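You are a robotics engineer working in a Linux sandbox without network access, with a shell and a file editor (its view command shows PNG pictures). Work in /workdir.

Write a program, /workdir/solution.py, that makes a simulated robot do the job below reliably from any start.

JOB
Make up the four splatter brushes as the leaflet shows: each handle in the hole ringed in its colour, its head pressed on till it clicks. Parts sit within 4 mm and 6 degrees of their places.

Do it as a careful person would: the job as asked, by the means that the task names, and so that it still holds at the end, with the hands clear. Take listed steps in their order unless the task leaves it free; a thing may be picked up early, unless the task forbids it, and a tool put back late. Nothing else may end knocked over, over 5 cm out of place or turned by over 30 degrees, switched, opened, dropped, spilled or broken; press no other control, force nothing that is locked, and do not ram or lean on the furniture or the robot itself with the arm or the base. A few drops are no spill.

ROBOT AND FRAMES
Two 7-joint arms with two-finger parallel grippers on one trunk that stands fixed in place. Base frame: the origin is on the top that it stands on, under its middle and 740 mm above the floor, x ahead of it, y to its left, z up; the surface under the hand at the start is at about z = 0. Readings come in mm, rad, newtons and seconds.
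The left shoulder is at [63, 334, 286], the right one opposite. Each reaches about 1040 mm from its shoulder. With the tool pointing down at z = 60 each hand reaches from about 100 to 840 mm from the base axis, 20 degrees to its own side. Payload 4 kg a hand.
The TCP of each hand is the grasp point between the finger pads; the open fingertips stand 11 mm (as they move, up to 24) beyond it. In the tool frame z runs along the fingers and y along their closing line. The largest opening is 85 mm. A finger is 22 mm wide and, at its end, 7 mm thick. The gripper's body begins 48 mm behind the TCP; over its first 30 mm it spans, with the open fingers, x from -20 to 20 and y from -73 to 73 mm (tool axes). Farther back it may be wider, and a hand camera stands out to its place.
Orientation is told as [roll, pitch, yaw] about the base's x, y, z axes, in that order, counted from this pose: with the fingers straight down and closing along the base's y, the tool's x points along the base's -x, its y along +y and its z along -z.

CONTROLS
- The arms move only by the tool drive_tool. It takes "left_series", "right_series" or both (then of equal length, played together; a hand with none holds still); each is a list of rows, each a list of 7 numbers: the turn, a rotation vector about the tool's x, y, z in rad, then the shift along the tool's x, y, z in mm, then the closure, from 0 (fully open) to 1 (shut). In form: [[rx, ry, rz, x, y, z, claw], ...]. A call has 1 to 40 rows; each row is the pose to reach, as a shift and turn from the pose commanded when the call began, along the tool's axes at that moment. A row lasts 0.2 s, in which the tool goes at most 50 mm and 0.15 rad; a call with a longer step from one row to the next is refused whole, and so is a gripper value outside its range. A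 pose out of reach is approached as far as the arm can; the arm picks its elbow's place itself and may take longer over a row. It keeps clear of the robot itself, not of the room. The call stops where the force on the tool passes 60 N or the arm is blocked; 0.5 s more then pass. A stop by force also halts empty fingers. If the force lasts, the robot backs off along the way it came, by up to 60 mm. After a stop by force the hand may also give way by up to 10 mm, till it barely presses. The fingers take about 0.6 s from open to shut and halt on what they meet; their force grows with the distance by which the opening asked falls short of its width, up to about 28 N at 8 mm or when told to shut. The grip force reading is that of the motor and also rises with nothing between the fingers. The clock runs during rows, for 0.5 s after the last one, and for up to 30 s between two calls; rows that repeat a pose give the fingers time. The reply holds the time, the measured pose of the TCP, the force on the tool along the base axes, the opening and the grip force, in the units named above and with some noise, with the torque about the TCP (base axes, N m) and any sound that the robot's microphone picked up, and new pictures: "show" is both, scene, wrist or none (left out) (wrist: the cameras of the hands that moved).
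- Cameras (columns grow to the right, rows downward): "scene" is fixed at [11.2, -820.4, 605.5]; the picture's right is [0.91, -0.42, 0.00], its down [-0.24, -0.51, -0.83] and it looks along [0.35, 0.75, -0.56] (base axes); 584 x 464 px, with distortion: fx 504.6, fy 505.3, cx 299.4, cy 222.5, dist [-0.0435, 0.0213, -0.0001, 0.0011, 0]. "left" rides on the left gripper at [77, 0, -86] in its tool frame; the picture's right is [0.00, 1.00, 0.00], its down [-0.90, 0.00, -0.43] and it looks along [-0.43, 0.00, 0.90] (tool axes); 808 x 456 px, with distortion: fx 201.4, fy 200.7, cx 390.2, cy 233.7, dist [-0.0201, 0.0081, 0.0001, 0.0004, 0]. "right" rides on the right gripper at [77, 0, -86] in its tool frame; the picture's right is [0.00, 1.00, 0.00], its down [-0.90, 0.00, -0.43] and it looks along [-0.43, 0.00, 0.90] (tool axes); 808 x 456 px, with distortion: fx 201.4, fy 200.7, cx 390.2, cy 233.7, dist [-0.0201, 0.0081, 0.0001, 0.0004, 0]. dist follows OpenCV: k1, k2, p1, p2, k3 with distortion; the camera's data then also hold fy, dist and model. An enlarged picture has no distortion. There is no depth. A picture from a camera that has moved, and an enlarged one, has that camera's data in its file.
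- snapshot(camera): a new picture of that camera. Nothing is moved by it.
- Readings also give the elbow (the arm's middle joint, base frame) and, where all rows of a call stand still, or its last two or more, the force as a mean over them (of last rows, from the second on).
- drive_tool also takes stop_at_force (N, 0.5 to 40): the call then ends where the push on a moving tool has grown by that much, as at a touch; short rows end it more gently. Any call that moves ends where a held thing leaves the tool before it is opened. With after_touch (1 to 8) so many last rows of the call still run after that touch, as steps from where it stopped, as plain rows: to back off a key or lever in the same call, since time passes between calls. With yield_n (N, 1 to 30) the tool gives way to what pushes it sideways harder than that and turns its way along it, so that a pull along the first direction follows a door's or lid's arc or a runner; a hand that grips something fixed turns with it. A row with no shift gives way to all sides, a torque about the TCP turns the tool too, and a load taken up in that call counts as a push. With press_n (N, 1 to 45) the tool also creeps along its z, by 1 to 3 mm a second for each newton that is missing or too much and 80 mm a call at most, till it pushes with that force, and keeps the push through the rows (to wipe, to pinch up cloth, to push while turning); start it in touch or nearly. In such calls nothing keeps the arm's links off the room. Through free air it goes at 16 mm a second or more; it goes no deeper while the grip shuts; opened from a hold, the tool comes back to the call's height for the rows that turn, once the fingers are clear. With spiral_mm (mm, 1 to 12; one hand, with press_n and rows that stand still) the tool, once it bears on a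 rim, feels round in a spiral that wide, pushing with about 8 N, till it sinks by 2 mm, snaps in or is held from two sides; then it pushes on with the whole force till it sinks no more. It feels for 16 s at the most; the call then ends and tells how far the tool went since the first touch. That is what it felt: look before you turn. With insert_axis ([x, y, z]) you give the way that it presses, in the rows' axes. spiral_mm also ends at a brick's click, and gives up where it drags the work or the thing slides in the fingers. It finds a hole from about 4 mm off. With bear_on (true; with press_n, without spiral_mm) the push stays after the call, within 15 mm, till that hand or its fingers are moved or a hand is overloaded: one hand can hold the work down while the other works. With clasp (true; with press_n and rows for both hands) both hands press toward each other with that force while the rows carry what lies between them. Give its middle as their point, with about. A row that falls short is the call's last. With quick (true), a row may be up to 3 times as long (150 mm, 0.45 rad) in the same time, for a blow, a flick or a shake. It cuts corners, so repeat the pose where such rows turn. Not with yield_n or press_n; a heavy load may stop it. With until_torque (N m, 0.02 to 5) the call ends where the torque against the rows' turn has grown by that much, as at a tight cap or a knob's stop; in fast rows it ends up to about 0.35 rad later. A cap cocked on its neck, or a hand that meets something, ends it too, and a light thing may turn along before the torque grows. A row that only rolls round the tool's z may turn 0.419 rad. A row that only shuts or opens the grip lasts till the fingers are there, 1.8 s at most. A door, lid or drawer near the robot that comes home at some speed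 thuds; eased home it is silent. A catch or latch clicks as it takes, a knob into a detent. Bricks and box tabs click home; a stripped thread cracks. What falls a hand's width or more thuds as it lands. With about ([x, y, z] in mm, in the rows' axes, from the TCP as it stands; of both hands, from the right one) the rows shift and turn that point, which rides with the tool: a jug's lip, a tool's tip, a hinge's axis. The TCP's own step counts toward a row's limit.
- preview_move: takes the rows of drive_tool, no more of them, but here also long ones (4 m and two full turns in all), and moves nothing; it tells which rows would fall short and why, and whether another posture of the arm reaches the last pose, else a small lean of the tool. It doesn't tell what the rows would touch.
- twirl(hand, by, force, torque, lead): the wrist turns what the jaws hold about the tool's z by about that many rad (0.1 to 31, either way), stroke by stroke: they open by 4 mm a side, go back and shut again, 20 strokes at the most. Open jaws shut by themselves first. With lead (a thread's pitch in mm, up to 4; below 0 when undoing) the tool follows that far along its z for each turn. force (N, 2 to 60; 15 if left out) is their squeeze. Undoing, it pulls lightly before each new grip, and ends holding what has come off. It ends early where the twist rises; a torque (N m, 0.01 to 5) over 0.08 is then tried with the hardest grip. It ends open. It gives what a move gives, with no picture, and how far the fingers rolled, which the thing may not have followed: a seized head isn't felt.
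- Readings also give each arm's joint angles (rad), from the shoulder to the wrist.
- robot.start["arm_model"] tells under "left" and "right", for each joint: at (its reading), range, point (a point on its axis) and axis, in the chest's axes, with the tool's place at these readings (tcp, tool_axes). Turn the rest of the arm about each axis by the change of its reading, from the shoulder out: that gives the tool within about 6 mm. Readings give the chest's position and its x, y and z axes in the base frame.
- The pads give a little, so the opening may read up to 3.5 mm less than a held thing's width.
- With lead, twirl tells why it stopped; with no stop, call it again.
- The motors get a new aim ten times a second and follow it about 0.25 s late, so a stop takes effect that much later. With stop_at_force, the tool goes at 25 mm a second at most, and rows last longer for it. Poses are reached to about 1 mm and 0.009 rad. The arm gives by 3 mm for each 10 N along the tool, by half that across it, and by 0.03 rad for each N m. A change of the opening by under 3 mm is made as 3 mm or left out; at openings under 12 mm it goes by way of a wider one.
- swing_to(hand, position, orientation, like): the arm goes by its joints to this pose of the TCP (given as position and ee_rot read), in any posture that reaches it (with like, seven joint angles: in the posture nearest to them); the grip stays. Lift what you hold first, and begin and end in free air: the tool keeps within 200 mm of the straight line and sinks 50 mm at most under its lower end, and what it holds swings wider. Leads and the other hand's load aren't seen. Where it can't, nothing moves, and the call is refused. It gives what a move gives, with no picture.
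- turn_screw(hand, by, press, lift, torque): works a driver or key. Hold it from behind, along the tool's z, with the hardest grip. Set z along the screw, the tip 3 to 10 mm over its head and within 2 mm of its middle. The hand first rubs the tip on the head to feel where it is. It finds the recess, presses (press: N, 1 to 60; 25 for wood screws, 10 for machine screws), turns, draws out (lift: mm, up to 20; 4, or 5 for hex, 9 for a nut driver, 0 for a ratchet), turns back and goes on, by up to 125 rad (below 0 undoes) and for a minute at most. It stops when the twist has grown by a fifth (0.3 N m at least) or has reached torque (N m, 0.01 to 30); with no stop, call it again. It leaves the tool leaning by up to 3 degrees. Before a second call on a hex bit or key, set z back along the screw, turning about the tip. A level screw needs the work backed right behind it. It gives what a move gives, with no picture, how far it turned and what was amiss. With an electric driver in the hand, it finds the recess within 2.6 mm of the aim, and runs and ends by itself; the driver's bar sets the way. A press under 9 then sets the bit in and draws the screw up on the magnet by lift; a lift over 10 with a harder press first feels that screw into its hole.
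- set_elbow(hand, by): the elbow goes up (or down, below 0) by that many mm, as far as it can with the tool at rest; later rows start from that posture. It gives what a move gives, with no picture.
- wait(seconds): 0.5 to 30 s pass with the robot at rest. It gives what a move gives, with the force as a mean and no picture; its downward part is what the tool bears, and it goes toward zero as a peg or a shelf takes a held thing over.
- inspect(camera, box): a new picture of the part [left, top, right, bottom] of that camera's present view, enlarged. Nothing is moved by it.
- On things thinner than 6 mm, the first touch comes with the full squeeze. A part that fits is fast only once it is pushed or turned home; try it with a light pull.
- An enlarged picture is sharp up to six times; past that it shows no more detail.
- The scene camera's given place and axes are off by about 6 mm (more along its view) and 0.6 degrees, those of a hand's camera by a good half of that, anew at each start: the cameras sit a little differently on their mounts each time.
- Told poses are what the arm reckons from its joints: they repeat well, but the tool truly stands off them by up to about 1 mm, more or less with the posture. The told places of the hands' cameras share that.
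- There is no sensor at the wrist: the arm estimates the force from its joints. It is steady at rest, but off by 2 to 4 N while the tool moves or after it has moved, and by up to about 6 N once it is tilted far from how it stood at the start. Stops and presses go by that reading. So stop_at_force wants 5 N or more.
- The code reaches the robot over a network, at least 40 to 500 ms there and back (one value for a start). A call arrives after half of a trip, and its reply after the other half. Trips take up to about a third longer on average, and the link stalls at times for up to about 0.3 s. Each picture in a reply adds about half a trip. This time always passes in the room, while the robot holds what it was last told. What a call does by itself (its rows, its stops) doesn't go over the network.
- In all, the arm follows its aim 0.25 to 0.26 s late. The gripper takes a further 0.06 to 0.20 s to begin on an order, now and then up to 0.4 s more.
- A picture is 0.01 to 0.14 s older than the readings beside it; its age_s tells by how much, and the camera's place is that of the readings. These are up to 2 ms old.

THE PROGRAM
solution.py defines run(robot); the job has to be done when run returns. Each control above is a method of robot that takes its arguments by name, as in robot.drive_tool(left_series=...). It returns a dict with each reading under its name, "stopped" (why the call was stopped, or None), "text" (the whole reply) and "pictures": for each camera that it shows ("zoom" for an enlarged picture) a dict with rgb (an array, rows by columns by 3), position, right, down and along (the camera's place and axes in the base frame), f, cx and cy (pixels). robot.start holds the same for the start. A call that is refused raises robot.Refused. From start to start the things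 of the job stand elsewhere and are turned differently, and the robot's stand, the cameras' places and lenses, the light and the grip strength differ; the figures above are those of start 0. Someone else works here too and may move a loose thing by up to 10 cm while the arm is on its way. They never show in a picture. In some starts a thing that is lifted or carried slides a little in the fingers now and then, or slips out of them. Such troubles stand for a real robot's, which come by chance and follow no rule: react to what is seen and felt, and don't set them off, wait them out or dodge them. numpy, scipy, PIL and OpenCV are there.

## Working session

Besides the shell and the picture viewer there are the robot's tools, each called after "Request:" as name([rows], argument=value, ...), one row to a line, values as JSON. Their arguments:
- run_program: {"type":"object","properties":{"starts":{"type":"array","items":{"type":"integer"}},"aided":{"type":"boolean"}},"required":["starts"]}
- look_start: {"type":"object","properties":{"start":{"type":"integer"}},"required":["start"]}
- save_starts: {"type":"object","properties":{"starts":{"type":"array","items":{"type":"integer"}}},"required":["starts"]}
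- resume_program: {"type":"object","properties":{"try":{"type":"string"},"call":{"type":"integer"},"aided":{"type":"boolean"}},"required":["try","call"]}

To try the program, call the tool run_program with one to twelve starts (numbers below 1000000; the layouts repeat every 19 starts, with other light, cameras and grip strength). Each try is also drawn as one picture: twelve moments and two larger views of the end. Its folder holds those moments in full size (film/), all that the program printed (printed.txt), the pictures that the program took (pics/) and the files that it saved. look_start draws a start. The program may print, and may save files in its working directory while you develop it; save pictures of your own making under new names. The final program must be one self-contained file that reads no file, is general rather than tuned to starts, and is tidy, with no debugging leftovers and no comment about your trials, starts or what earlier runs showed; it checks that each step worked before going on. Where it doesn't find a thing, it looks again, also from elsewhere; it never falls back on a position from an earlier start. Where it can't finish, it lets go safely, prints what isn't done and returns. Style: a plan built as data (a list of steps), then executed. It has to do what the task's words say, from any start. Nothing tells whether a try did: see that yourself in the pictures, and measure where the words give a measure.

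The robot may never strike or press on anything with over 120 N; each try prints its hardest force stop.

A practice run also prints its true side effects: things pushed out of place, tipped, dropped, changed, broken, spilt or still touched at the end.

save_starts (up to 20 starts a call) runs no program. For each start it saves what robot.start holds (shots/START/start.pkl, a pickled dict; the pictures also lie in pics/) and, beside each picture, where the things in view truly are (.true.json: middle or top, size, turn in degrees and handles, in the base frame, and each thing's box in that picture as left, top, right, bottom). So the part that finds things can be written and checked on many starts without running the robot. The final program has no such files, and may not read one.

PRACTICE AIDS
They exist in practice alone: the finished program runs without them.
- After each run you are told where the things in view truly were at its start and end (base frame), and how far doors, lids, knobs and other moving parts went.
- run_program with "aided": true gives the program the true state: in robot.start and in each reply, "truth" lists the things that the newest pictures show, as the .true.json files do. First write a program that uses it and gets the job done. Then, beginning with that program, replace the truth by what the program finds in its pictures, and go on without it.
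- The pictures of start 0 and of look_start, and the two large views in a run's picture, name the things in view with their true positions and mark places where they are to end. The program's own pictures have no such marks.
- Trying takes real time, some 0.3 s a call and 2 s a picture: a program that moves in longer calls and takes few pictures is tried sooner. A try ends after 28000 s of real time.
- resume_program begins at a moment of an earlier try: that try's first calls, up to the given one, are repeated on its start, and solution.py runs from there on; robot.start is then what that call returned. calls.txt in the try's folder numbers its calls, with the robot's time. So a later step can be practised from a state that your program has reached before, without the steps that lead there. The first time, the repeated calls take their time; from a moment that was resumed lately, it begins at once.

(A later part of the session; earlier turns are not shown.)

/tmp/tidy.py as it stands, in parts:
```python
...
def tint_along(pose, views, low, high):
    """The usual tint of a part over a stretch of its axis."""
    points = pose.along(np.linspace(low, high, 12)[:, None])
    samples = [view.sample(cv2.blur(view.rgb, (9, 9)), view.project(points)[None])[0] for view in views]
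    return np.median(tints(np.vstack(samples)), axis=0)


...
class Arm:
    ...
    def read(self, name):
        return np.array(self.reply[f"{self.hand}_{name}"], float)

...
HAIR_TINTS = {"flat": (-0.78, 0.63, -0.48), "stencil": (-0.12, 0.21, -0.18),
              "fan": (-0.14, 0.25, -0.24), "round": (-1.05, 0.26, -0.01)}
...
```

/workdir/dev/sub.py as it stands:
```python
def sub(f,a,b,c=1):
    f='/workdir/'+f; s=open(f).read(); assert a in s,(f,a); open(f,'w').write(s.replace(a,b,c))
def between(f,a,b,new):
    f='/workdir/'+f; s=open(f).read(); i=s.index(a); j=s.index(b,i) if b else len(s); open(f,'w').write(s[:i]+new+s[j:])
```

```bash
cd /workdir && cat src/h_look.py
```

```text
# ---------------------------------------------------------------- looking for the things

# Sets of places to look from; y counts towards the looking arm's own side.
LOOKOUTS = (((350, 230, 400), (350, -230, 400)),
            ((400, 380, 380), (330, 60, 420), (400, -180, 380)),
            ((300, 140, 440), (470, 330, 350), (310, -200, 360)))
LEAST_MATCH = {"leaflet": 0.55, "stand": 0.18, "rack": 0.35, "board": 0.3}
LEAST_FIT, FAINT_FIT = 0.2, 0.15
HAIR_TINTS = {"flat": (-0.78, 0.63, -0.48), "stencil": (-0.12, 0.21, -0.18),
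              "fan": (-0.14, 0.25, -0.24), "round": (-1.05, 0.26, -0.01)}


def label(name):
    return f"{name} handle" if name in RINGS else f"{name} head" if name in HEADS else name


def overview(cell, arm, attempt):
    """Wide pictures of the whole table, from other places after each failure."""
    cell.use(arm)
    spots, views = np.array(LOOKOUTS[(cell.troubles + attempt) % len(LOOKOUTS)]) * [1, arm.side, 1], []
    for spot in sorted(spots, key=lambda spot: spot[1] * np.sign(-arm.pose.p[1])):
        cell.go(arm, [Way((down_at(spot, 0, -arm.side * lean),), 20 * lean) for lean in (0, 0.3, 0.5)])
        view = arm.zoom([arm.lens["cx"] - 235, 0, arm.lens["cx"] + 235, 265])
        views.append(view.behind(SHAPES[arm.load].blocks(arm.pose @ arm.held) if arm.load else []))
    return views


def table_chart(views, hidden=()):
    chart = Chart(views, np.arange(70, 700, 3.0), np.arange(-620, 560, 3.0))
    chart.hide([*hidden, *(rod((60, y, 0), (60, y, 250), 48) for y in (-330, 330))])
    return chart


def follow_stand(cell, arm, sighting, views):
    """Keep the stand's known place unless wide views show it elsewhere; then measure it from close by."""
    last, ends = cell.places["stand"], [[-90, 0, 0], [90, 0, 0]]
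    fits = [fit_level(FIXTURES["stand"], pose, views, 3.0, (5, 3), spacing=2.5) for pose in (last, sighting)]
    pose, fit = best_of([(fits[0][0], fits[0][1] + 0.05), fits[1]])
    note("follow", "stand", (fits[0][1], fits[1][1], np.abs(pose.out(ends) - last.out(ends)).max()), pose)  #dbg
    if fit > FAINT_FIT and np.abs(pose.out(ends) - last.out(ends)).max() > 4:
        cell.place_stand(pose)
        views = cell.views(arm, pose.out(RING_TOP * UP), 250, height=150)
        cell.place_stand(fit_level(FIXTURES["stand"], pose, views, 3.0, (6, 3))[0])


def find_fixtures(cell, arm, views):
    chart = table_chart(views)
    arm.mat, cell.bare = chart.mat, chart.bare_mat()
    for name, low, high in (("leaflet", -0.6, 0.6), ("stand", 0, 2 * np.pi), ("rack", 0, np.pi), ("board", 0, np.pi)):
        pose, match = chart.find(STAMPS[name], low, high)
        if name != "leaflet":
            pose, _ = fit_level(SHAPES[name], pose, views, 5.0, (10, 4), spacing=2.5)
        note("fixture", name, match, pose)  #dbg
        if name == "stand" and name in cell.places:
            follow_stand(cell, arm, pose, views)
        elif match > LEAST_MATCH[name]:
            cell.places[name] = pose
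        if name in cell.places:
            chart.hide(cell.blocks(name))
        elif name in ("leaflet", "stand"):
            raise Trouble(f"the {name} is not in view")


def handle_guess(chart, colour, heights):
    """The pose of a lying handle that best matches a chart, and how well."""
    def best_at(height):
        pose, match = chart.find(handle_stamp(colour, height), 0, 2 * np.pi)
        return lying(pose.p + height * UP, SHOULDER / 2, yaw_of(pose)), match

    return best_of(map(best_at, heights))


def survey(cell, arm, attempt=0):
    """Note where the fixtures and the loose handles are; returns a chart that shows the loose heads."""
    views = overview(cell, arm, attempt)
    find_fixtures(cell, arm, views)
    chart = table_chart(views, cell.blocks("leaflet", *cell.in_stand()) + BLACK_FOOT.blocks(cell.places["stand"]))
    for colour in RINGS:
        if colour not in (arm.load, *cell.in_stand()):
            cell.places.pop(colour, None)
            guess, match = handle_guess(chart, colour, (25, 9, 59))
            note("sighted", colour, match, guess)  #dbg
            if match > 0.4:
                cell.places[colour] = guess
    return chart


def calibrate(cell, hand):
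    """Find the stand, and from its rings how the hand's camera sits on its mount."""
    arm = cell.arms[hand]
    cell.places.pop("stand", None)
    find_fixtures(cell, arm, overview(cell, arm, 0))
    middle = cell.places["stand"].out(RING_TOP * UP)
    views = cell.views(arm, middle, 250, height=75) + cell.views(arm, middle, 250, rolls=(-1.0, 1.2), height=200)
    arm.mount, stand = true_mount(views, CAMERA, cell.places["stand"])
    cell.place_stand(stand)
    note("calibrated", "stand", 0, stand)  #dbg
    return True


def chart_about(arm, views, point, half, pitch, hidden=()):
    steps = np.arange(-half, half, pitch)
    chart = Chart(views, point[0] + steps, point[1] + steps, arm.mat)
    chart.hide(list(hidden))
    return chart


def examine_handle(cell, arm, colour, spot):
    """Look closely for a handle that lies or leans, and note its pose if it is there."""
    views = cell.views(arm, spot, 140)
    chart = chart_about(arm, views, spot, 85, 2.0, BLACK_FOOT.blocks(cell.places["stand"]))
    guess, _ = handle_guess(chart, colour, (7, 16, 25, 40, 59))
    yaw = np.arctan2(*guess.axis[1::-1])
    guesses = [lying(guess.along(SHOULDER / 2 + way * along), SHOULDER / 2 + along, yaw + np.arccos(way), dip)
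               for way in (1, -1) for dip in (0, -0.3, 0.3, -0.6, 0.6) for along in ((0, -28, 28) if dip else (0,))]
    pose, _ = best_fit(HANDLE, guesses, views)
    pose, fit = best_fit(HANDLE, [pose @ level(0, 0, slide, 0) for slide in (0, -8, 8, -16, 16)], views)
    body, spigot = (colours(tint_along(pose, views, *stretch) - arm.mat) for stretch in ((10, 85), (98, 104)))
    note("examine", colour, (fit, body[colour], spigot["metal"]), pose)  #dbg
    if fit > LEAST_FIT and body[colour] > 0.5 and spigot["metal"] > 0.3:
        cell.places[colour] = pose


def head_fit(arm, name, ferrule, spot, views):
    """The pose about a ferrule in which a head best explains the views, and how well its outline and hair agree."""
    guesses = [lying(ferrule, 16, yaw, 0.15) for yaw in np.arange(12) * np.pi / 6]
    guesses += [level(*point[:2], 0, yaw) for point in (ferrule, spot) for yaw in (0, np.pi / 2)]
    if name == "stencil":  # Its hair is cut flat, so it can stand on it.
        guesses += [Pose(np.r_[point[:2], HEADS[name].length], TOOL_DOWN) for point in (ferrule, spot)]
    pose, fit = best_fit(HEADS[name], guesses, views)
    # A standing ferrule mirrors the mat, so less of its outline shows, and the roots of its hair are hidden.
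    gain, stretch = (1.25, (41, 50)) if is_upright(pose) else (1.0, (36, 45))
    off = (tint_along(pose, views, *stretch) - arm.mat - HAIR_TINTS[name]) / [0.5, 0.12, 0.14]
    note("kind", name, (fit, *off), pose)  #dbg
    return pose, gain * fit - 0.02 * (off ** 2).sum()


def room_about(cell, points):
    """How far some points are from anything that a head could rest on, and from anything that it cannot be in."""
    perches = [TABLE, *cell.blocks("stand", "rack", "board", *RINGS)]
    solids = cell.things(without=("rack", "board", *HEADS, *RINGS))
    return [clearance(blocks, points[..., None, :]) for blocks in (perches, solids)]


def shiniest(cell, chart, spot):
    """The place near a spot that looks most like a ferrule, and how much."""
    heights = np.array([9, 17, 33, 61])
    places = chart.grid + heights[:, None, None, None] * UP
    off, (drop, gap) = np.linalg.norm((places - spot)[..., :2], axis=-1), room_about(cell, places)
    likely = ((off < 33) & (drop < 20) & (gap > 2)) * np.exp(-0.5 * (off / 35) ** 2)
    shine = likely * [chart.spottiness("metal", height) for height in heights]
    return places.reshape(-1, 3)[shine.argmax()], shine.max()


def examine_spot(cell, arm, spot):
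    """Look closely at a spot, and note which heads are there and how they lie."""
    views = cell.views(arm, spot, 100)
    chart, kinds = chart_about(arm, views, spot, 51, 1.5), [name for name in HEADS if name not in cell.in_stand()]
    for least_shine in (-np.inf, 0.16, 0.16, 0.16)[:len(kinds)]:
        ferrule, shine = shiniest(cell, chart, spot)
        note("shine", "flat", shine, level(*ferrule, 0))  #dbg
        if shine < least_shine:
            return
        fits = {name: head_fit(arm, name, ferrule, spot, views) for name in kinds}
        name = max(kinds, key=lambda name: fits[name][1])
        pose, fit = fits[name]
        note("spot", name, [fit[1] for fit in fits.values()], pose)  #dbg
        drops, gaps = room_about(cell, pose.along(np.array([[16], [0], [50]])))
        if fit < LEAST_FIT or drops.min() > 20 or gaps[0] < 3:
            return
        cell.places[name] = pose
        kinds.remove(name)
        chart.hide(cell.blocks(name))
        views = [view.behind(cell.blocks(name)) for view in views]


def examine(cell, arm, name):
    """Look closely where a part was last seen; it is forgotten unless it is still about there."""
    part, last = SHAPES[name], cell.places[name]
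    spot = last.along(part.length - 30 if is_upright(last) else 50 if name in RINGS else 16)
    arm = cell.handy(arm, spot)
    if is_upright(last):
        views = cell.views(arm, spot, 85)
        screens = cell.blocks("stand", *set(cell.in_stand()) - {name, *RINGS})
        pose, fit = shaken_fit(part, last, [view.behind(screens) for view in views])
        note("upright", name, fit, pose)  #dbg
        if fit > FAINT_FIT and pose.axis[2] > 0.98:
            cell.places[name] = pose
            return
    del cell.places[name]
    if name in RINGS:
        examine_handle(cell, arm, name, spot)
    else:
        examine_spot(cell, arm, spot)


def search_heads(cell, arm, chart, name, afresh):
    """Examine each clear spot of metal that no known head explains, and fainter spots till the head is found."""
    def on_table(spots):
        return [spot for spot in spots if cv2.pointPolygonTest(table, spot[:2].tolist(), False) >= 0]

    table = cv2.convexHull(cell.bare[0][:, :2].astype(np.float32))
    seen = [cell.places[head].along(16) for head in HEADS if head in cell.places and not afresh]
    clear = on_table(chart.spots("metal", 0.4))[:6]
    faint = [spot for spot in on_table(chart.spots("thing", 0.25)) if clearance(cell.things()[1:], spot[None]) > 12]
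    doubtful = on_table(chart.spots("metal", 0.25))[:7] + faint[:3] + chart.spots("metal", 0.1)[:9]
    for rank, spot in enumerate(clear + doubtful):
        wanted = name not in cell.places or rank < len(clear) and set(HEADS) - set(cell.in_stand())
        if wanted and all(np.linalg.norm(spot - point) > 25 for point in seen):
            seen.append(spot)
            with contextlib.suppress(OutOfReach):
                examine_spot(cell, cell.handy(arm, spot), spot)


def locate(cell, arm, name, seat):
    """Make sure where a part is now; one that is not on the table may have dropped into its seat."""
    for attempt in range(4):
        if attempt or name not in cell.places or not cell.surveyed:
            chart = survey(cell, cell.other(arm) if attempt == 2 else arm, attempt)
            if name in HEADS:
                search_heads(cell, arm, chart, name, afresh=attempt > 0)
            cell.surveyed = True
        if attempt == 1:
            cell.places.setdefault(name, seat)
        if name in cell.places:
            examine(cell, arm, name)
        if name in cell.places:
            return cell.places[name]
    raise DeadEnd(f"the {label(name)} is nowhere to be seen")
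```

```bash
cd /workdir && python - <<'E'
exec(open('/workdir/dev/sub.py').read())
sub('src/h_look.py','''    off = (tint_along(pose, views, *stretch) - arm.mat - HAIR_TINTS[name]) / [0.5, 0.12, 0.14]
''','''    spread = np.array([0.45, 0.09, 0.1]) + 0.16 * np.abs(HAIR_TINTS[name])
    off = (tint_along(pose, views, *stretch) - arm.mat - HAIR_TINTS[name]) / spread
''')
E
bash dev/final.sh /tmp/tidy.py; cat /tmp/tidy.py | sed -n 1,620p
```

```text
undefined set()
1848 lines; over 120: 0 max 120
"""Make up the four splatter brushes.

Each handle goes butt first into the hole ringed in its colour; then the flat,
stencil, fan and round heads are pressed onto them in the leaflet's order.
Lengths are in mm, angles in rad, places in the base frame unless said otherwise.
"""
import contextlib
import copy
import itertools
import re
from collections import Counter
from dataclasses import dataclass, replace

import cv2
import numpy as np
from scipy import ndimage
from scipy.optimize import least_squares
from scipy.sparse.csgraph import dijkstra
from scipy.spatial.transform import Rotation

UP = np.array([0.0, 0.0, 1.0])
TOOL_DOWN = np.diag([-1.0, 1.0, -1.0])


class Trouble(Exception):
    """A step did not go as planned."""


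class OutOfReach(Trouble):
    """The arm has no posture for what it was to do."""


class DeadEnd(Trouble):
    """A part cannot be found or gripped, though every way was tried."""


# ---------------------------------------------------------------- geometry

def unit(v):
    v = np.asarray(v, float)
    return v / np.maximum(np.linalg.norm(v, axis=-1, keepdims=True), 1e-9)


def turn(vector):
    return Rotation.from_rotvec(vector).as_matrix()


def turn_between(a, b):
    """Rotation vector, in the base frame, that takes the axes a to the axes b."""
    return Rotation.from_matrix(b @ np.swapaxes(a, -1, -2)).as_rotvec()


def axes_from(z, x):
    z = unit(z)
    x = unit(x - z * np.dot(x, z))
    return np.column_stack([x, np.cross(z, x), z])


def heading(angle):
    return np.array([np.cos(angle), np.sin(angle), 0.0])


def cross(a, b):
    return a[..., [1, 2, 0]] * b[..., [2, 0, 1]] - a[..., [2, 0, 1]] * b[..., [1, 2, 0]]


def angle_between(a, b):
    return float(np.arccos(np.clip(np.dot(unit(a), unit(b)), -1, 1)))


@dataclass(frozen=True)
class Pose:
    p: np.ndarray
    R: np.ndarray

    def __matmul__(self, other):
        return Pose(self.p + self.R @ other.p, self.R @ other.R)

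    def inverse(self):
        return Pose(-self.R.T @ self.p, self.R.T)

    def out(self, points):
        return np.asarray(points, float) @ self.R.T + self.p

    def into(self, points):
        return (np.asarray(points, float) - self.p) @ self.R

    def shifted(self, by):
        return Pose(self.p + by, self.R)

    def along(self, length):
        return self.p + length * self.axis

    @property
    def axis(self):
        return self.R[:, 2]


def level(x, y, z, yaw):
    return Pose(np.array([x, y, z], float), turn(yaw * UP))


def is_upright(pose):
    return pose.axis[2] > 0.9


def yaw_of(pose):
    return float(np.arctan2(pose.R[1, 0], pose.R[0, 0]))


@dataclass(frozen=True)
class Block:
    """An obstacle: a box about a pose, padded all round."""
    pose: Pose
    half: tuple
    padding: float = 0.0

    def at(self, frame):
        return replace(self, pose=frame @ self.pose)

    def distance(self, points):
        beyond = np.abs(self.pose.into(points)) - self.half
        outside = np.sqrt((np.maximum(beyond, 0) ** 2).sum(-1))
        return outside + np.minimum(beyond.max(-1), 0) - self.padding

    def hides(self, eye, points):
        eye, half = self.pose.into(eye), np.add(self.half, self.padding)
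        shares = (np.array([[-half], [half]]) - eye) / (self.pose.into(points) - eye + 1e-9)
        enter, leave = shares.min(0).max(-1), shares.max(0).min(-1)
        return (enter < np.minimum(leave, 1)) & (leave > 0)


def box(middle, half, padding=0.0):
    return Block(level(*middle, 0), half, padding)


def rod(a, b, radius):
    a, b = np.asarray(a, float), np.asarray(b, float)
    return Block(Pose((a + b) / 2, axes_from(b - a, np.array([0.53, 0.67, 0.51]))),
                 (0, 0, np.linalg.norm(b - a) / 2), radius)


def clearance(blocks, centres, radii=0.0):
    """Least distance between the blocks and each row of balls."""
    return np.min([(block.distance(centres) - radii).min(-1) for block in blocks], axis=0)


# ---------------------------------------------------------------- the things

def ellipse(x, y, z, a, b, spacing):
    t = np.linspace(0, 2 * np.pi, int(np.pi * (a + b) / spacing) + 1, endpoint=False)
    return (np.column_stack([x + a * np.cos(t), y + b * np.sin(t), np.full_like(t, z)]),
            np.column_stack([-a * np.sin(t), b * np.cos(t), np.zeros_like(t)]))


def joined(lines):
    points, tangents = zip(*lines)
    return np.vstack(points), unit(np.vstack(tangents))


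@dataclass(frozen=True)
class Part:
    """A head or handle: elliptic sections (z, half width in x, in y) from the socket or butt up.

    creases: the sections that show as edges; barrel: the z up to which it is round and thick.
    """
    sections: tuple
    creases: tuple
    barrel: float
    hair_from: float = np.inf
    bladed: bool = False

    @property
    def length(self):
        return self.sections[-1][0]

    def radii(self, z):
        s = np.array(self.sections)
        return [np.interp(z, s[:, 0], s[:, k], left=1e-3, right=1e-3) for k in (1, 2)]

    def balls(self, pose):
        z = np.linspace(8, self.length - 8, int(self.length / 12))
        return np.column_stack([pose.along(z[:, None]), np.maximum(self.radii(z)[0], 9.5)])

    def blocks(self, pose):
        body = box((0, 0, self.length / 2), (0, 0, self.length / 2 - 5), self.sections[1][1])
        blades = [box((0, 0, z), (a - b, 0, 3), b) for z, a, b in self.sections if a > 12]
        return [solid.at(pose) for solid in (body, *blades)]

    def outline(self, eye, spacing):
        """Points and directions of the edges that the part shows to an eye in its own frame."""
        lines = [ellipse(0, 0, z, a, b, spacing) for z, a, b in self.creases]
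        angles = np.linspace(0, 2 * np.pi, 73)
        cos, sin = np.cos(angles), np.sin(angles)
        for (z0, a0, b0), (z1, a1, b1) in zip(self.sections, self.sections[1:]):
            if z1 - z0 < 1.5:
                continue
            da, db = (a1 - a0) / (z1 - z0), (b1 - b0) / (z1 - z0)
            z = np.arange(z0 + 0.7, z1 - 0.5, spacing)[:, None]
            a, b = a0 + da * (z - z0), b0 + db * (z - z0)
            facing = (b * cos * (eye[0] - a * cos) + a * sin * (eye[1] - b * sin)
                      - (da * b * cos ** 2 + db * a * sin ** 2) * (eye[2] - z))
            i, j = np.nonzero(facing[:, :-1] * facing[:, 1:] < 0)
            t = angles[j] + angles[1] * facing[i, j] / (facing[i, j] - facing[i, j + 1])
            lines.append((np.column_stack([a[i, 0] * np.cos(t), b[i, 0] * np.sin(t), z[i, 0]]),
                          np.column_stack([da * np.cos(t), db * np.sin(t), np.ones_like(t)])))
        points, tangents = joined(lines)
        ray = points[:, None] + unit(eye - points)[:, None] * np.array([0.5, 1, 2, 3.5, 6, 10, 15, 22])[:, None]
        a, b = self.radii(ray[..., 2])
        seen = ((ray[..., 0] / a) ** 2 + (ray[..., 1] / b) ** 2 > 0.985).all(1)
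        return points[seen], tangents[seen]


@dataclass(frozen=True)
class Fixture:
    """A thing that stands level: its solids, and the circles (x, y, z, r) and slab that show as edges."""
    solids: tuple
    circles: tuple = ()
    slab: tuple = ()
    hair_from = np.inf

    def blocks(self, pose):
        return [solid.at(pose) for solid in self.solids]

    def outline(self, eye, spacing):
        lines = [ellipse(x, y, z, r, r, spacing) for x, y, z, r in self.circles]
        for out, along in itertools.permutations(np.eye(3)[:2], 2) if self.slab else ():
            run = np.arange(2 - along @ self.slab, along @ self.slab - 1, 2 * spacing)[:, None] * along
            for side in (-1, 1):
                heights = (0, self.slab[2]) if side * out @ eye > out @ self.slab + 0.15 * eye[2] else self.slab[2:]
                lines += [(run + side * out * self.slab + z * UP, 0 * run + along) for z in heights]
        return joined(lines)


FERRULE = ((0, 9.3, 9.3), (3.1, 9.3, 9.3), (4.1, 8.35, 8.35), (20.1, 8.35, 8.35))


def head_part(mouth, hair, bladed=False):
    """A head, from the section where the hair leaves the ferrule and the sections of the hair."""
    tapered = mouth[2] < 7
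    rims = ((0, 4.8, 4.8),) + (FERRULE if tapered else FERRULE[:-1])
    barrel = FERRULE[-1][0] if tapered else mouth[0]
    return Part(FERRULE + (mouth,) + hair, rims + (mouth, hair[-1]), barrel, mouth[0], bladed)


HEADS = {
    "flat": head_part((32.1, 9.5, 3.2), ((45, 10.5, 2.9), (55.5, 10, 0.8)), True),
    "stencil": head_part((32.1, 8.35, 8.35), ((51.5, 9.5, 9.5),)),
    "fan": head_part((32.1, 4.9, 3.0), ((50, 18.5, 1.8), (53.6, 10, 1.5), (55.2, 2, 1.2)), True),
    "round": head_part((32.1, 4.8, 4.8), ((42.5, 4.9, 4.9), (51.5, 3.3, 3.3), (59, 0.6, 0.6))),
}
BRUSHES = {"flat": "red", "stencil": "blue", "fan": "black", "round": "yellow"}
SHOULDER = 95.0
# A handle's ends are listed thrice, so that they weigh against its long sides in a fit.
HANDLE = Part(sections=((0, 5.9, 5.9), (1.2, 6.7, 6.7), (SHOULDER, 6.7, 6.7),
                        (SHOULDER + 0.01, 3.5, 3.5), (105.9, 3.5, 3.5), (106.7, 2.8, 2.8)),
              creases=((0, 5.9, 5.9), (SHOULDER, 6.7, 6.7), (106.7, 2.8, 2.8)) * 3, barrel=SHOULDER)

RINGS = {"red": -90.0, "blue": -30.0, "black": 30.0, "yellow": 90.0}
RING_TOP, RING_RADIUS, HOLE_FLOOR = 52.0, 17.5, 20.5
PEGS = tuple(itertools.product((-35, 35), (-41, 41)))
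FIXTURES = {
    "stand": Fixture((box((0, 0, 5), (120, 42, 5)), box((0, 0, 26), (117, 31, 26))),
                     circles=tuple((x, 0, RING_TOP, RING_RADIUS) for x in RINGS.values())),
    "rack": Fixture((box((0, 0, 4), (80, 110, 4)), *(box((x, 0, 17), (9, 96, 9)) for x in (-32.5, 32.5))),
                    slab=(80, 110, 8)),
    "board": Fixture((box((0, 0, 4), (75, 85, 4)), *(box((x, y, 10), (0.6, 0.6, 4.4), 2.7) for x, y in PEGS)),
                     circles=tuple((x, y, 17, 3.2) for x, y in PEGS), slab=(75, 85, 8)),
    "leaflet": Fixture((Block(Pose(np.array([85, 0, 123]), turn([0, 0.47, 0])), (20, 212, 150)),
                        box((145, 0, 100), (50, 212, 100)))),
}
# The rim of the stand's foot, which could be taken for the black handle.
BLACK_FOOT = Fixture(tuple(box((side * x, side * y, 5), half) for side in (-1, 1)
                           for x, y, half in ((0, 36, (120, 6, 5)), (115, 0, (5, 42, 5)))))
WALL = box((435, 0, 500), (200, 900, 500))
SHAPES = {**FIXTURES, **HEADS, **dict.fromkeys(RINGS, HANDLE)}


# ---------------------------------------------------------------- pictures and outline fitting

class View:
    """An undistorted picture with the pose of its camera (x right, y down, z along)."""

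    def __init__(self, picture, camera, tool, screens):
        self.rgb = np.asarray(picture["rgb"], np.float32)
        self.f, self.centre = picture["f"], np.array([picture["cx"], picture["cy"]])
        self.camera, self.tool, self.screens = camera, tool, screens
        self._layers = None

    def project(self, points):
        c = self.camera.into(points)
        return self.f * c[..., :2] / np.maximum(c[..., 2:], 1.0) + self.centre

    def holds(self, pixels, margin=2):
        size = np.array(self.rgb.shape[1::-1])
        return ((pixels > margin) & (pixels < size - 1 - margin)).all(-1)

    def shows(self, points):
        hidden = [screen.hides(self.camera.p, points) for screen in self.screens]
        return self.holds(self.project(points), 5) & ~np.any(hidden, axis=0)

    def behind(self, blocks):
        """This view, minding that these blocks are in the way as well."""
        view = copy.copy(self)
        view.screens = self.screens + blocks
        return view

    def sample(self, image, pixels):
        return cv2.remap(image, pixels.astype(np.float32), None, cv2.INTER_LINEAR, borderMode=cv2.BORDER_REPLICATE)

    @property
    def layers(self):
        """Log brightness, two colour ratios and the amount of fine texture."""
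        if self._layers is None:
            r, g, b = np.moveaxis(np.log(self.rgb + 20), -1, 0)
            light = (r + g + b) / 3
            fine = cv2.GaussianBlur(light, (0, 0), 0.7) - cv2.GaussianBlur(light, (0, 0), 1.8)
            grain = np.log(cv2.GaussianBlur(np.abs(fine), (0, 0), 1.5) + 0.008)
            self._layers = np.dstack([light, 2.5 * (r - g), 1.5 * (b - g), 0.25 * grain])
        return self._layers


def edge_peaks(view, pixels, normals, reach, blur, smear, channels, keep=6):
    """Offsets (px) and clearness (0..1) of the best edges across each outline point."""
    steps = np.arange(-reach, reach + 1.0)
    tangents = normals[:, ::-1] * [1, -1]
    line = pixels[:, None] + normals[:, None] * steps[:, None]
    strip = np.mean([view.sample(view.layers, line + k * tangents[:, None])
                     for k in np.linspace(-smear, smear, 5)], axis=0)[..., :channels]
    slope = blur * np.linalg.norm(ndimage.gaussian_filter1d(strip, blur, axis=1, order=1, mode="nearest"), axis=2)
    clutter = ndimage.median_filter(slope, (1, int(6 * blur) * 2 + 1), mode="reflect")
    clear = slope ** 2 / (slope ** 2 + (0.012 + 2 * clutter) ** 2)
    before, middle, after = slope[:, :-2], slope[:, 1:-1], slope[:, 2:]
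    clear = clear[:, 1:-1] * ((middle > before) & (middle >= after))
    offset = steps[1:-1] + 0.5 * (after - before) / np.maximum(2 * middle - before - after, 1e-9)
    best = np.argsort(-clear, axis=1)[:, :keep]
    return np.clip(np.take_along_axis(offset, best, 1), -reach, reach), np.take_along_axis(clear, best, 1)


def edge_evidence(shape, pose, pivot, views, reach, spacing):
    """For each outline point: how it moves with the pose, and the edges near it (all in mm)."""
    rows = []
    for view in views:
        local, tangents = shape.outline(pose.into(view.camera.p), spacing)
        points = pose.out(local)
        pixels = view.project(points)
        way = view.project(points + 0.1 * tangents @ pose.R.T) - pixels
        scale = view.f / max(view.camera.into(pivot)[2], 20.0)
        good = view.shows(points) & (np.linalg.norm(way, axis=1) > 0.03 * scale)
        hair = local[:, 2] > shape.hair_from + 0.1
        hard, soft = (good & ~hair, 1.2, 3, 1.0), (good & hair, max(0.45 * scale, 1.3), 4, 0.7)
        for pick, blur, channels, weight in (hard, soft):
            if not pick.any():
                continue
            normals = unit(way[pick])[:, ::-1] * [1, -1]
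            push = np.column_stack([((view.project(points[pick] + 0.1 * e) - pixels[pick]) * normals).sum(1)
                                    for e in np.eye(3)]) / (0.1 * scale)
            offset, clear = edge_peaks(view, pixels[pick], normals, int(reach * scale + 3 * blur) + 3,
                                       blur, 0.6 * scale, channels)
            rows.append((np.hstack([push, np.cross(points[pick] - pivot, push)]), offset / scale, clear,
                         np.full(pick.sum(), weight), np.full(pick.sum(), 0.5 * blur / scale)))
    return [np.concatenate(column) for column in zip(*rows)] if rows else None


def best_step(evidence, basis, offset, reach, rng):
    """Random search, in units of the prior's spread, for the step that lays the outline on most edges."""
    motion, edges, clear, weight, width = evidence
    motion = (motion @ basis).astype(np.float32)
    grid = np.arange(-reach, reach, 0.08)
    count = np.arange(len(motion))
    mean = np.zeros(basis.shape[1])
    cover = np.linalg.inv(motion.T @ motion / len(motion) / (0.45 * reach) ** 2 + np.eye(len(mean)))
    for blur in np.geomspace(0.2 * reach, 0.05 * reach, 6):
        spread = np.hypot(width, blur)[:, None, None]
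        table = (clear[..., None] * np.exp(-0.5 * ((grid - edges[..., None]) / spread) ** 2)).max(1)
        table[:, [0, -1]] = np.minimum(table[:, [0, -1]], table.mean())
        steps = np.vstack([mean, rng.multivariate_normal(mean, cover, 300)])
        cell = np.clip((steps.astype(np.float32) @ motion.T + reach) / 0.08 + 0.5, 0, len(grid) - 1).astype(int)
        gain = table[count, cell] @ weight / weight.sum() - 0.003 * ((steps + offset) ** 2).sum(1)
        elite = steps[np.argsort(-gain)[:20]]
        mean, cover = elite.mean(0), 0.75 * np.cov(elite.T).reshape(cover.shape) + 0.15 * cover
    return mean


def polish_step(evidence, basis, offset):
    """Weighted least squares on the nearest edges; returns the step and the share of the outline found."""
    motion, edges, clear, weight, width = evidence
    motion = motion @ basis
    step = np.zeros(basis.shape[1])
    for blur in (0.25, 0.2, 0.15, 0.12, 0.1, 0.1):
        spread = np.hypot(width, blur)
        near = clear * np.exp(-0.5 * ((edges - (motion @ step)[:, None]) / spread[:, None]) ** 2)
        target = np.take_along_axis(edges, near.argmax(1)[:, None], 1)[:, 0]
        trust = 0.1 * weight * near.max(1) / spread ** 2
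        step = np.linalg.solve(motion.T @ (motion * trust[:, None]) + np.eye(len(step)),
                               motion.T @ (trust * target) - offset)
    return step, float(near.max(1) @ weight / weight.sum())


def fit_outline(shape, pose, views, basis, pivot, reaches=(4.0, 2.0), spacing=1.2):
    """Move a pose within basis (columns: likely shifts and turns about pivot) till its outline fits."""
    rng = np.random.default_rng(0)
    anchor = pose.into(pivot)
    offset, score = np.zeros(basis.shape[1]), 0.0
    for reach in (*reaches, 0, 0):
        pivot = pose.out(anchor)
        evidence = edge_evidence(shape, pose, pivot, views, reach or 0.8, spacing * (1.6 if reach else 1))
        if evidence is None or len(evidence[0]) < 12:
            return pose, 0.0
        if reach:
            step = best_step(evidence, basis, offset, reach, rng)
        else:
            step, score = polish_step(evidence, basis, offset)
        offset = offset + step
        move = basis @ step
        spin = turn(move[3:])
        pose = Pose(pivot + move[:3] + spin @ (pose.p - pivot), spin @ pose.R)
    return pose, score


def best_of(fits):
    return max(fits, key=lambda fit: fit[1])


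def freedoms(shifts=(), turns=()):
    zero = np.zeros(3)
    return np.column_stack([np.r_[s, zero] for s in shifts] + [np.r_[zero, t] for t in turns])


def fit_level(shape, pose, views, spread, reaches, rise=0.3, spacing=1.5):
    """Fit a thing that stands level: it may shift, turn about the vertical and be a little higher or lower."""
    basis = freedoms(np.diag([spread, spread, rise]), [spread / 100 * UP])
    return fit_outline(shape, pose, views, basis, pose.p, reaches, spacing)


def ring_sightings(view, stand):
    """Where one view has the middle of each ring that it shows well, in the camera's frame."""
    stand, _ = best_of(fit_level(FIXTURES["stand"], stand.shifted(shift), [view], 5.0, (10, 5), rise=3.0)
                       for shift in itertools.product(*2 * [(-16, -8, 0, 8, 16)], [0]))
    for x in RINGS.values():
        ring, middle = Fixture((), ((x, 0, RING_TOP, RING_RADIUS),)), np.array([x, 0, RING_TOP])
        if view.shows(stand.out(ring.outline(None, 3.0)[0])).mean() > 0.9:
            pose, score = fit_outline(ring, stand, [view], freedoms(2 * np.eye(3)[:2]), stand.out(middle), (2.5,))
            if score > 0.35:
                yield view.tool, middle, view.camera.into(pose.out(middle))


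def true_mount(views, mount, stand):
    """How the camera truly sits on the hand, from views of the stand's rings."""
    sightings = [sighting for view in views for sighting in ring_sightings(view, stand)]

    def unpack(v):
        return mount @ Pose(3 * v[:3], turn(0.006 * v[3:6])), stand @ level(*(v[6:] * [30, 30, 0.3, 0.3]))

    def misses(v):
        camera, place = unpack(v)
        rays = [((tool @ camera).into(place.out(middle)), seen) for tool, middle, seen in sightings]
        return np.r_[np.ravel([(ray - seen * ray[2] / seen[2])[:2] for ray, seen in rays]) / 0.3, v]

    if len(sightings) < 2 * len(views):
        raise Trouble("the stand's rings are not in view")
    best = least_squares(misses, np.zeros(10), loss="soft_l1", f_scale=3.0)
    if np.percentile(np.abs(best.fun[:-10]), 85) > 4:
        raise Trouble("the views of the stand do not agree")
    return unpack(best.x)


# ---------------------------------------------------------------- finding things by their colours

def ramp(value, low, high):
    return np.clip((value - low) / (high - low), 0, 1)


def tints(rgb):
    """Log brightness, and red and blue against green."""
    r, g, b = np.moveaxis(np.log(rgb + 8), -1, 0)
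    return np.stack([(r + g + b) / 3, r - g, b - g], -1)


def colours(tint):
    """How much each pixel looks like each material, from its tint against the green mat's."""
    light, warm, cool = np.moveaxis(tint, -1, 0)
    red, blue = ramp(warm, 0.5, 0.8), ramp(cool - warm, 0.3, 0.6)
    yellow = ramp(-cool, 0.45, 0.65) * (1 - red)
    plain = (1 - red) * (1 - blue) * (1 - yellow)
    mat = 1 - ramp(np.hypot(warm, cool), 0.05, 0.1)
    return {"red": red, "blue": blue, "yellow": yellow, "mat": mat, "thing": 1 - mat,
            "black": plain * (1 - mat) * ramp(-light, 0.3, 0.55) * ramp(cool, -0.2, -0.08),
            "wood": plain * ramp(warm - cool, 0.3, 0.45),
            "metal": plain * ramp(0.65 * warm + 0.76 * cool, 0.035, 0.08) * ramp(light, -0.45, -0.15)}


def patch(colour, height, x, half, rim, weight=1.0):
    """Stamp rows (colour, height, x, half size, weight) for a rectangle that stands out from its rim."""
    outer = np.add(half, rim)
    share = np.prod(half) / (np.prod(outer) - np.prod(half))
    return [(colour, height, x, half, weight * (1 + share)), (colour, height, x, outer, -weight * (1 + share))]


def slab_stamp(half):
    """A wooden rectangle: the band inside its edge against the band outside."""
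    return patch("wood", 8, 0, half, 10) + patch("wood", 8, 0, np.subtract(half, 12), 12, -0.7)


def handle_stamp(colour, height):
    return patch(colour, height, 0, (47, 6), 12) + patch("metal", height, 53, (6, 3.5), 7, 0.25)


STAMPS = {
    "leaflet": [("metal", 5, 12, (12, 210), 1.0), ("thing", 5, -12, (12, 235), -1.0)],
    "stand": [row for colour, x in RINGS.items() for row in patch(colour, RING_TOP, x, (15, 15), 9, 0.25)],
    "rack": slab_stamp((80, 110)),
    "board": slab_stamp((75, 85)),
}


class Chart:
    """The colours in some views, laid flat on a grid over the table."""

    def __init__(self, views, xs, ys, mat=None):
        self.views, self.pitch = views, xs[1] - xs[0]
        self.grid = np.stack(np.meshgrid(xs, ys, [0.0], indexing="ij"), -1)[:, :, 0]
        self.tints = [tints(cv2.GaussianBlur(view.rgb, (0, 0), 0.7)) for view in views]
        self.mat = self.mat_tint() if mat is None else mat
        self.colours = [colours((tint - self.mat).astype(np.float32)) for tint in self.tints]
        self.shown = [np.ones(view.rgb.shape[:2], np.float32) for view in views]

    def mat_tint(self):
        samples = []
        for view, tint in zip(self.views, self.tints):
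            pixels = view.project(self.grid)
            near = np.linalg.norm(self.grid - view.camera.p * [1, 1, 0], axis=-1) < 250
            samples.append(view.sample(tint, pixels)[view.holds(pixels) & near])
        samples = np.vstack(samples)
        return np.median(samples[samples[:, 1] < np.median(samples[:, 1])], axis=0)

    def hide(self, blocks):
        """Leave out the pixels that show these blocks, the fingers or their load."""
        signs = np.array(list(itertools.product((-1, 1), repeat=3)))
        for view, shown in zip(self.views, self.shown):
            for block in view.screens + blocks:
                corners = view.project(block.pose.out(signs * np.add(block.half, block.padding + 3)))
                cv2.fillConvexPoly(shown, cv2.convexHull(np.clip(corners, -2e4, 2e4).astype(np.int32)), 0)

    def layer(self, colour, height):
        points, total, weights = self.grid + height * UP, 0.0, 1e-6
        for view, found, shown in zip(self.views, self.colours, self.shown):
            pixels = view.project(points)
            steep = unit(view.camera.p - points)[..., 2] ** 8
            weight = view.holds(pixels) * view.sample(shown, pixels) * steep
            total, weights = total + weight * view.sample(found[colour], pixels), weights + weight
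        return (total / weights).astype(np.float32)

    def bare_mat(self):
        """The places on the mat, and how far round each it is bare."""
        mat = cv2.GaussianBlur(self.layer("mat", 0), (0, 0), 1) > 0.4
        room = self.pitch * ndimage.distance_transform_edt(np.pad(mat, 1))[1:-1, 1:-1]
        places, room = self.grid[::6, ::6].reshape(-1, 3), room[::6, ::6].ravel()
        if room.max() < 50:
            raise Trouble("the mat is not in view")
        return places[room > 12], room[room > 12]

    def match(self, stamp, yaws):
        """The best pose of a stamp on the chart and how well it fits."""
        layers = {row[:2]: self.layer(*row[:2]) for row in stamp}
        reach = int(max(np.hypot(abs(row[2]) + row[3][0], row[3][1]) for row in stamp) / self.pitch) + 1
        x, y = np.mgrid[-reach:reach + 1, -reach:reach + 1] * self.pitch
        best = (-np.inf, None)
        for yaw in yaws:
            u, v = x * np.cos(yaw) + y * np.sin(yaw), y * np.cos(yaw) - x * np.sin(yaw)
            kernels = dict.fromkeys(layers, 0.0)
            for colour, height, middle, half, weight in stamp:
                inside = ramp(np.minimum(half[0] - np.abs(u - middle), half[1] - np.abs(v)) / self.pitch, -0.5, 0.5)
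                kernels[colour, height] += weight * inside / inside.sum()
            fit = sum(cv2.filter2D(layers[key], -1, kernels[key], borderType=cv2.BORDER_CONSTANT) for key in layers)
            cell = np.unravel_index(fit.argmax(), fit.shape)
            best = max(best, (float(fit[cell]), level(*self.grid[cell], yaw)), key=lambda found: found[0])
        return best[::-1]

    def find(self, stamp, low, high):
        pose, _ = self.match(stamp, np.arange(low, high, 0.13))
        return self.match(stamp, yaw_of(pose) + np.linspace(-0.075, 0.075, 7))

    def spottiness(self, colour, height):
        """Where there is a spot of this colour and of a ferrule's size."""
        layer, size = self.layer(colour, height), 1 / self.pitch
        return cv2.GaussianBlur(layer, (0, 0), 6 * size) - 1.6 * cv2.GaussianBlur(layer, (0, 0), 25 * size)

    def spots(self, colour, least, height=13.0):
        """The places of the spots of a colour, the clearest first."""
        clear = self.spottiness(colour, height)
        peaks = (clear == ndimage.maximum_filter(clear, int(22 / self.pitch) | 1)) & (clear > least)
        return list(self.grid[peaks][np.argsort(-clear[peaks])] + height * UP)


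def lying(point, anchor, yaw, dip=0.0):
    """The pose of a part that lies with the place anchor mm up its axis at a point."""
    axis = np.cos(dip) * heading(yaw) - np.sin(dip) * UP
    return Pose(point - anchor * axis, axes_from(axis, heading(yaw + np.pi / 2)))


def fit_part(part, pose, views, spread, swing, reaches, spacing=1.2):
    """Fit a head or handle that may shift and turn in every way, but keeps level if it stands on the mat or a board."""
    tilts = [swing * pose.R[:, 0], swing * pose.R[:, 1]]
    if abs(pose.axis[2]) > 0.99 and pose.along(part.length / 2)[2] < 45:
        pose, tilts = Pose(pose.p, axes_from(pose.axis * UP, pose.R[:, 0])), []
    basis = freedoms(spread * np.eye(3), tilts + [1.5 * swing * pose.axis] * part.bladed)
    return fit_outline(part, pose, views, basis, pose.along(0.45 * part.length), reaches, spacing)


def shaken_fit(part, pose, views):
    """A close fit, started afresh from poses round about so that it does not rest on a wrong edge."""
    best = fit_part(part, pose, views, 2.0, 0.08, (3,))
    rolls = [level(0, 0, 0, roll) for roll in np.arange(1, 8) * np.pi / 8] * part.bladed
    tips = [Pose(25 * (UP - turn(way) @ UP), turn(way)) for way in 0.09 * np.vstack([np.eye(3)[:2], -np.eye(3)[:2]])]
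    for shakes in (rolls, [level(0, 0, 2.5, 0), level(0, 0, -2.5, 0)] + tips, [level(0, 0, 0, 0)]):
        best = best_of([best] + [fit_part(part, best[0] @ shake, views, 1.0, 0.07, (2,)) for shake in shakes])
    return best
```

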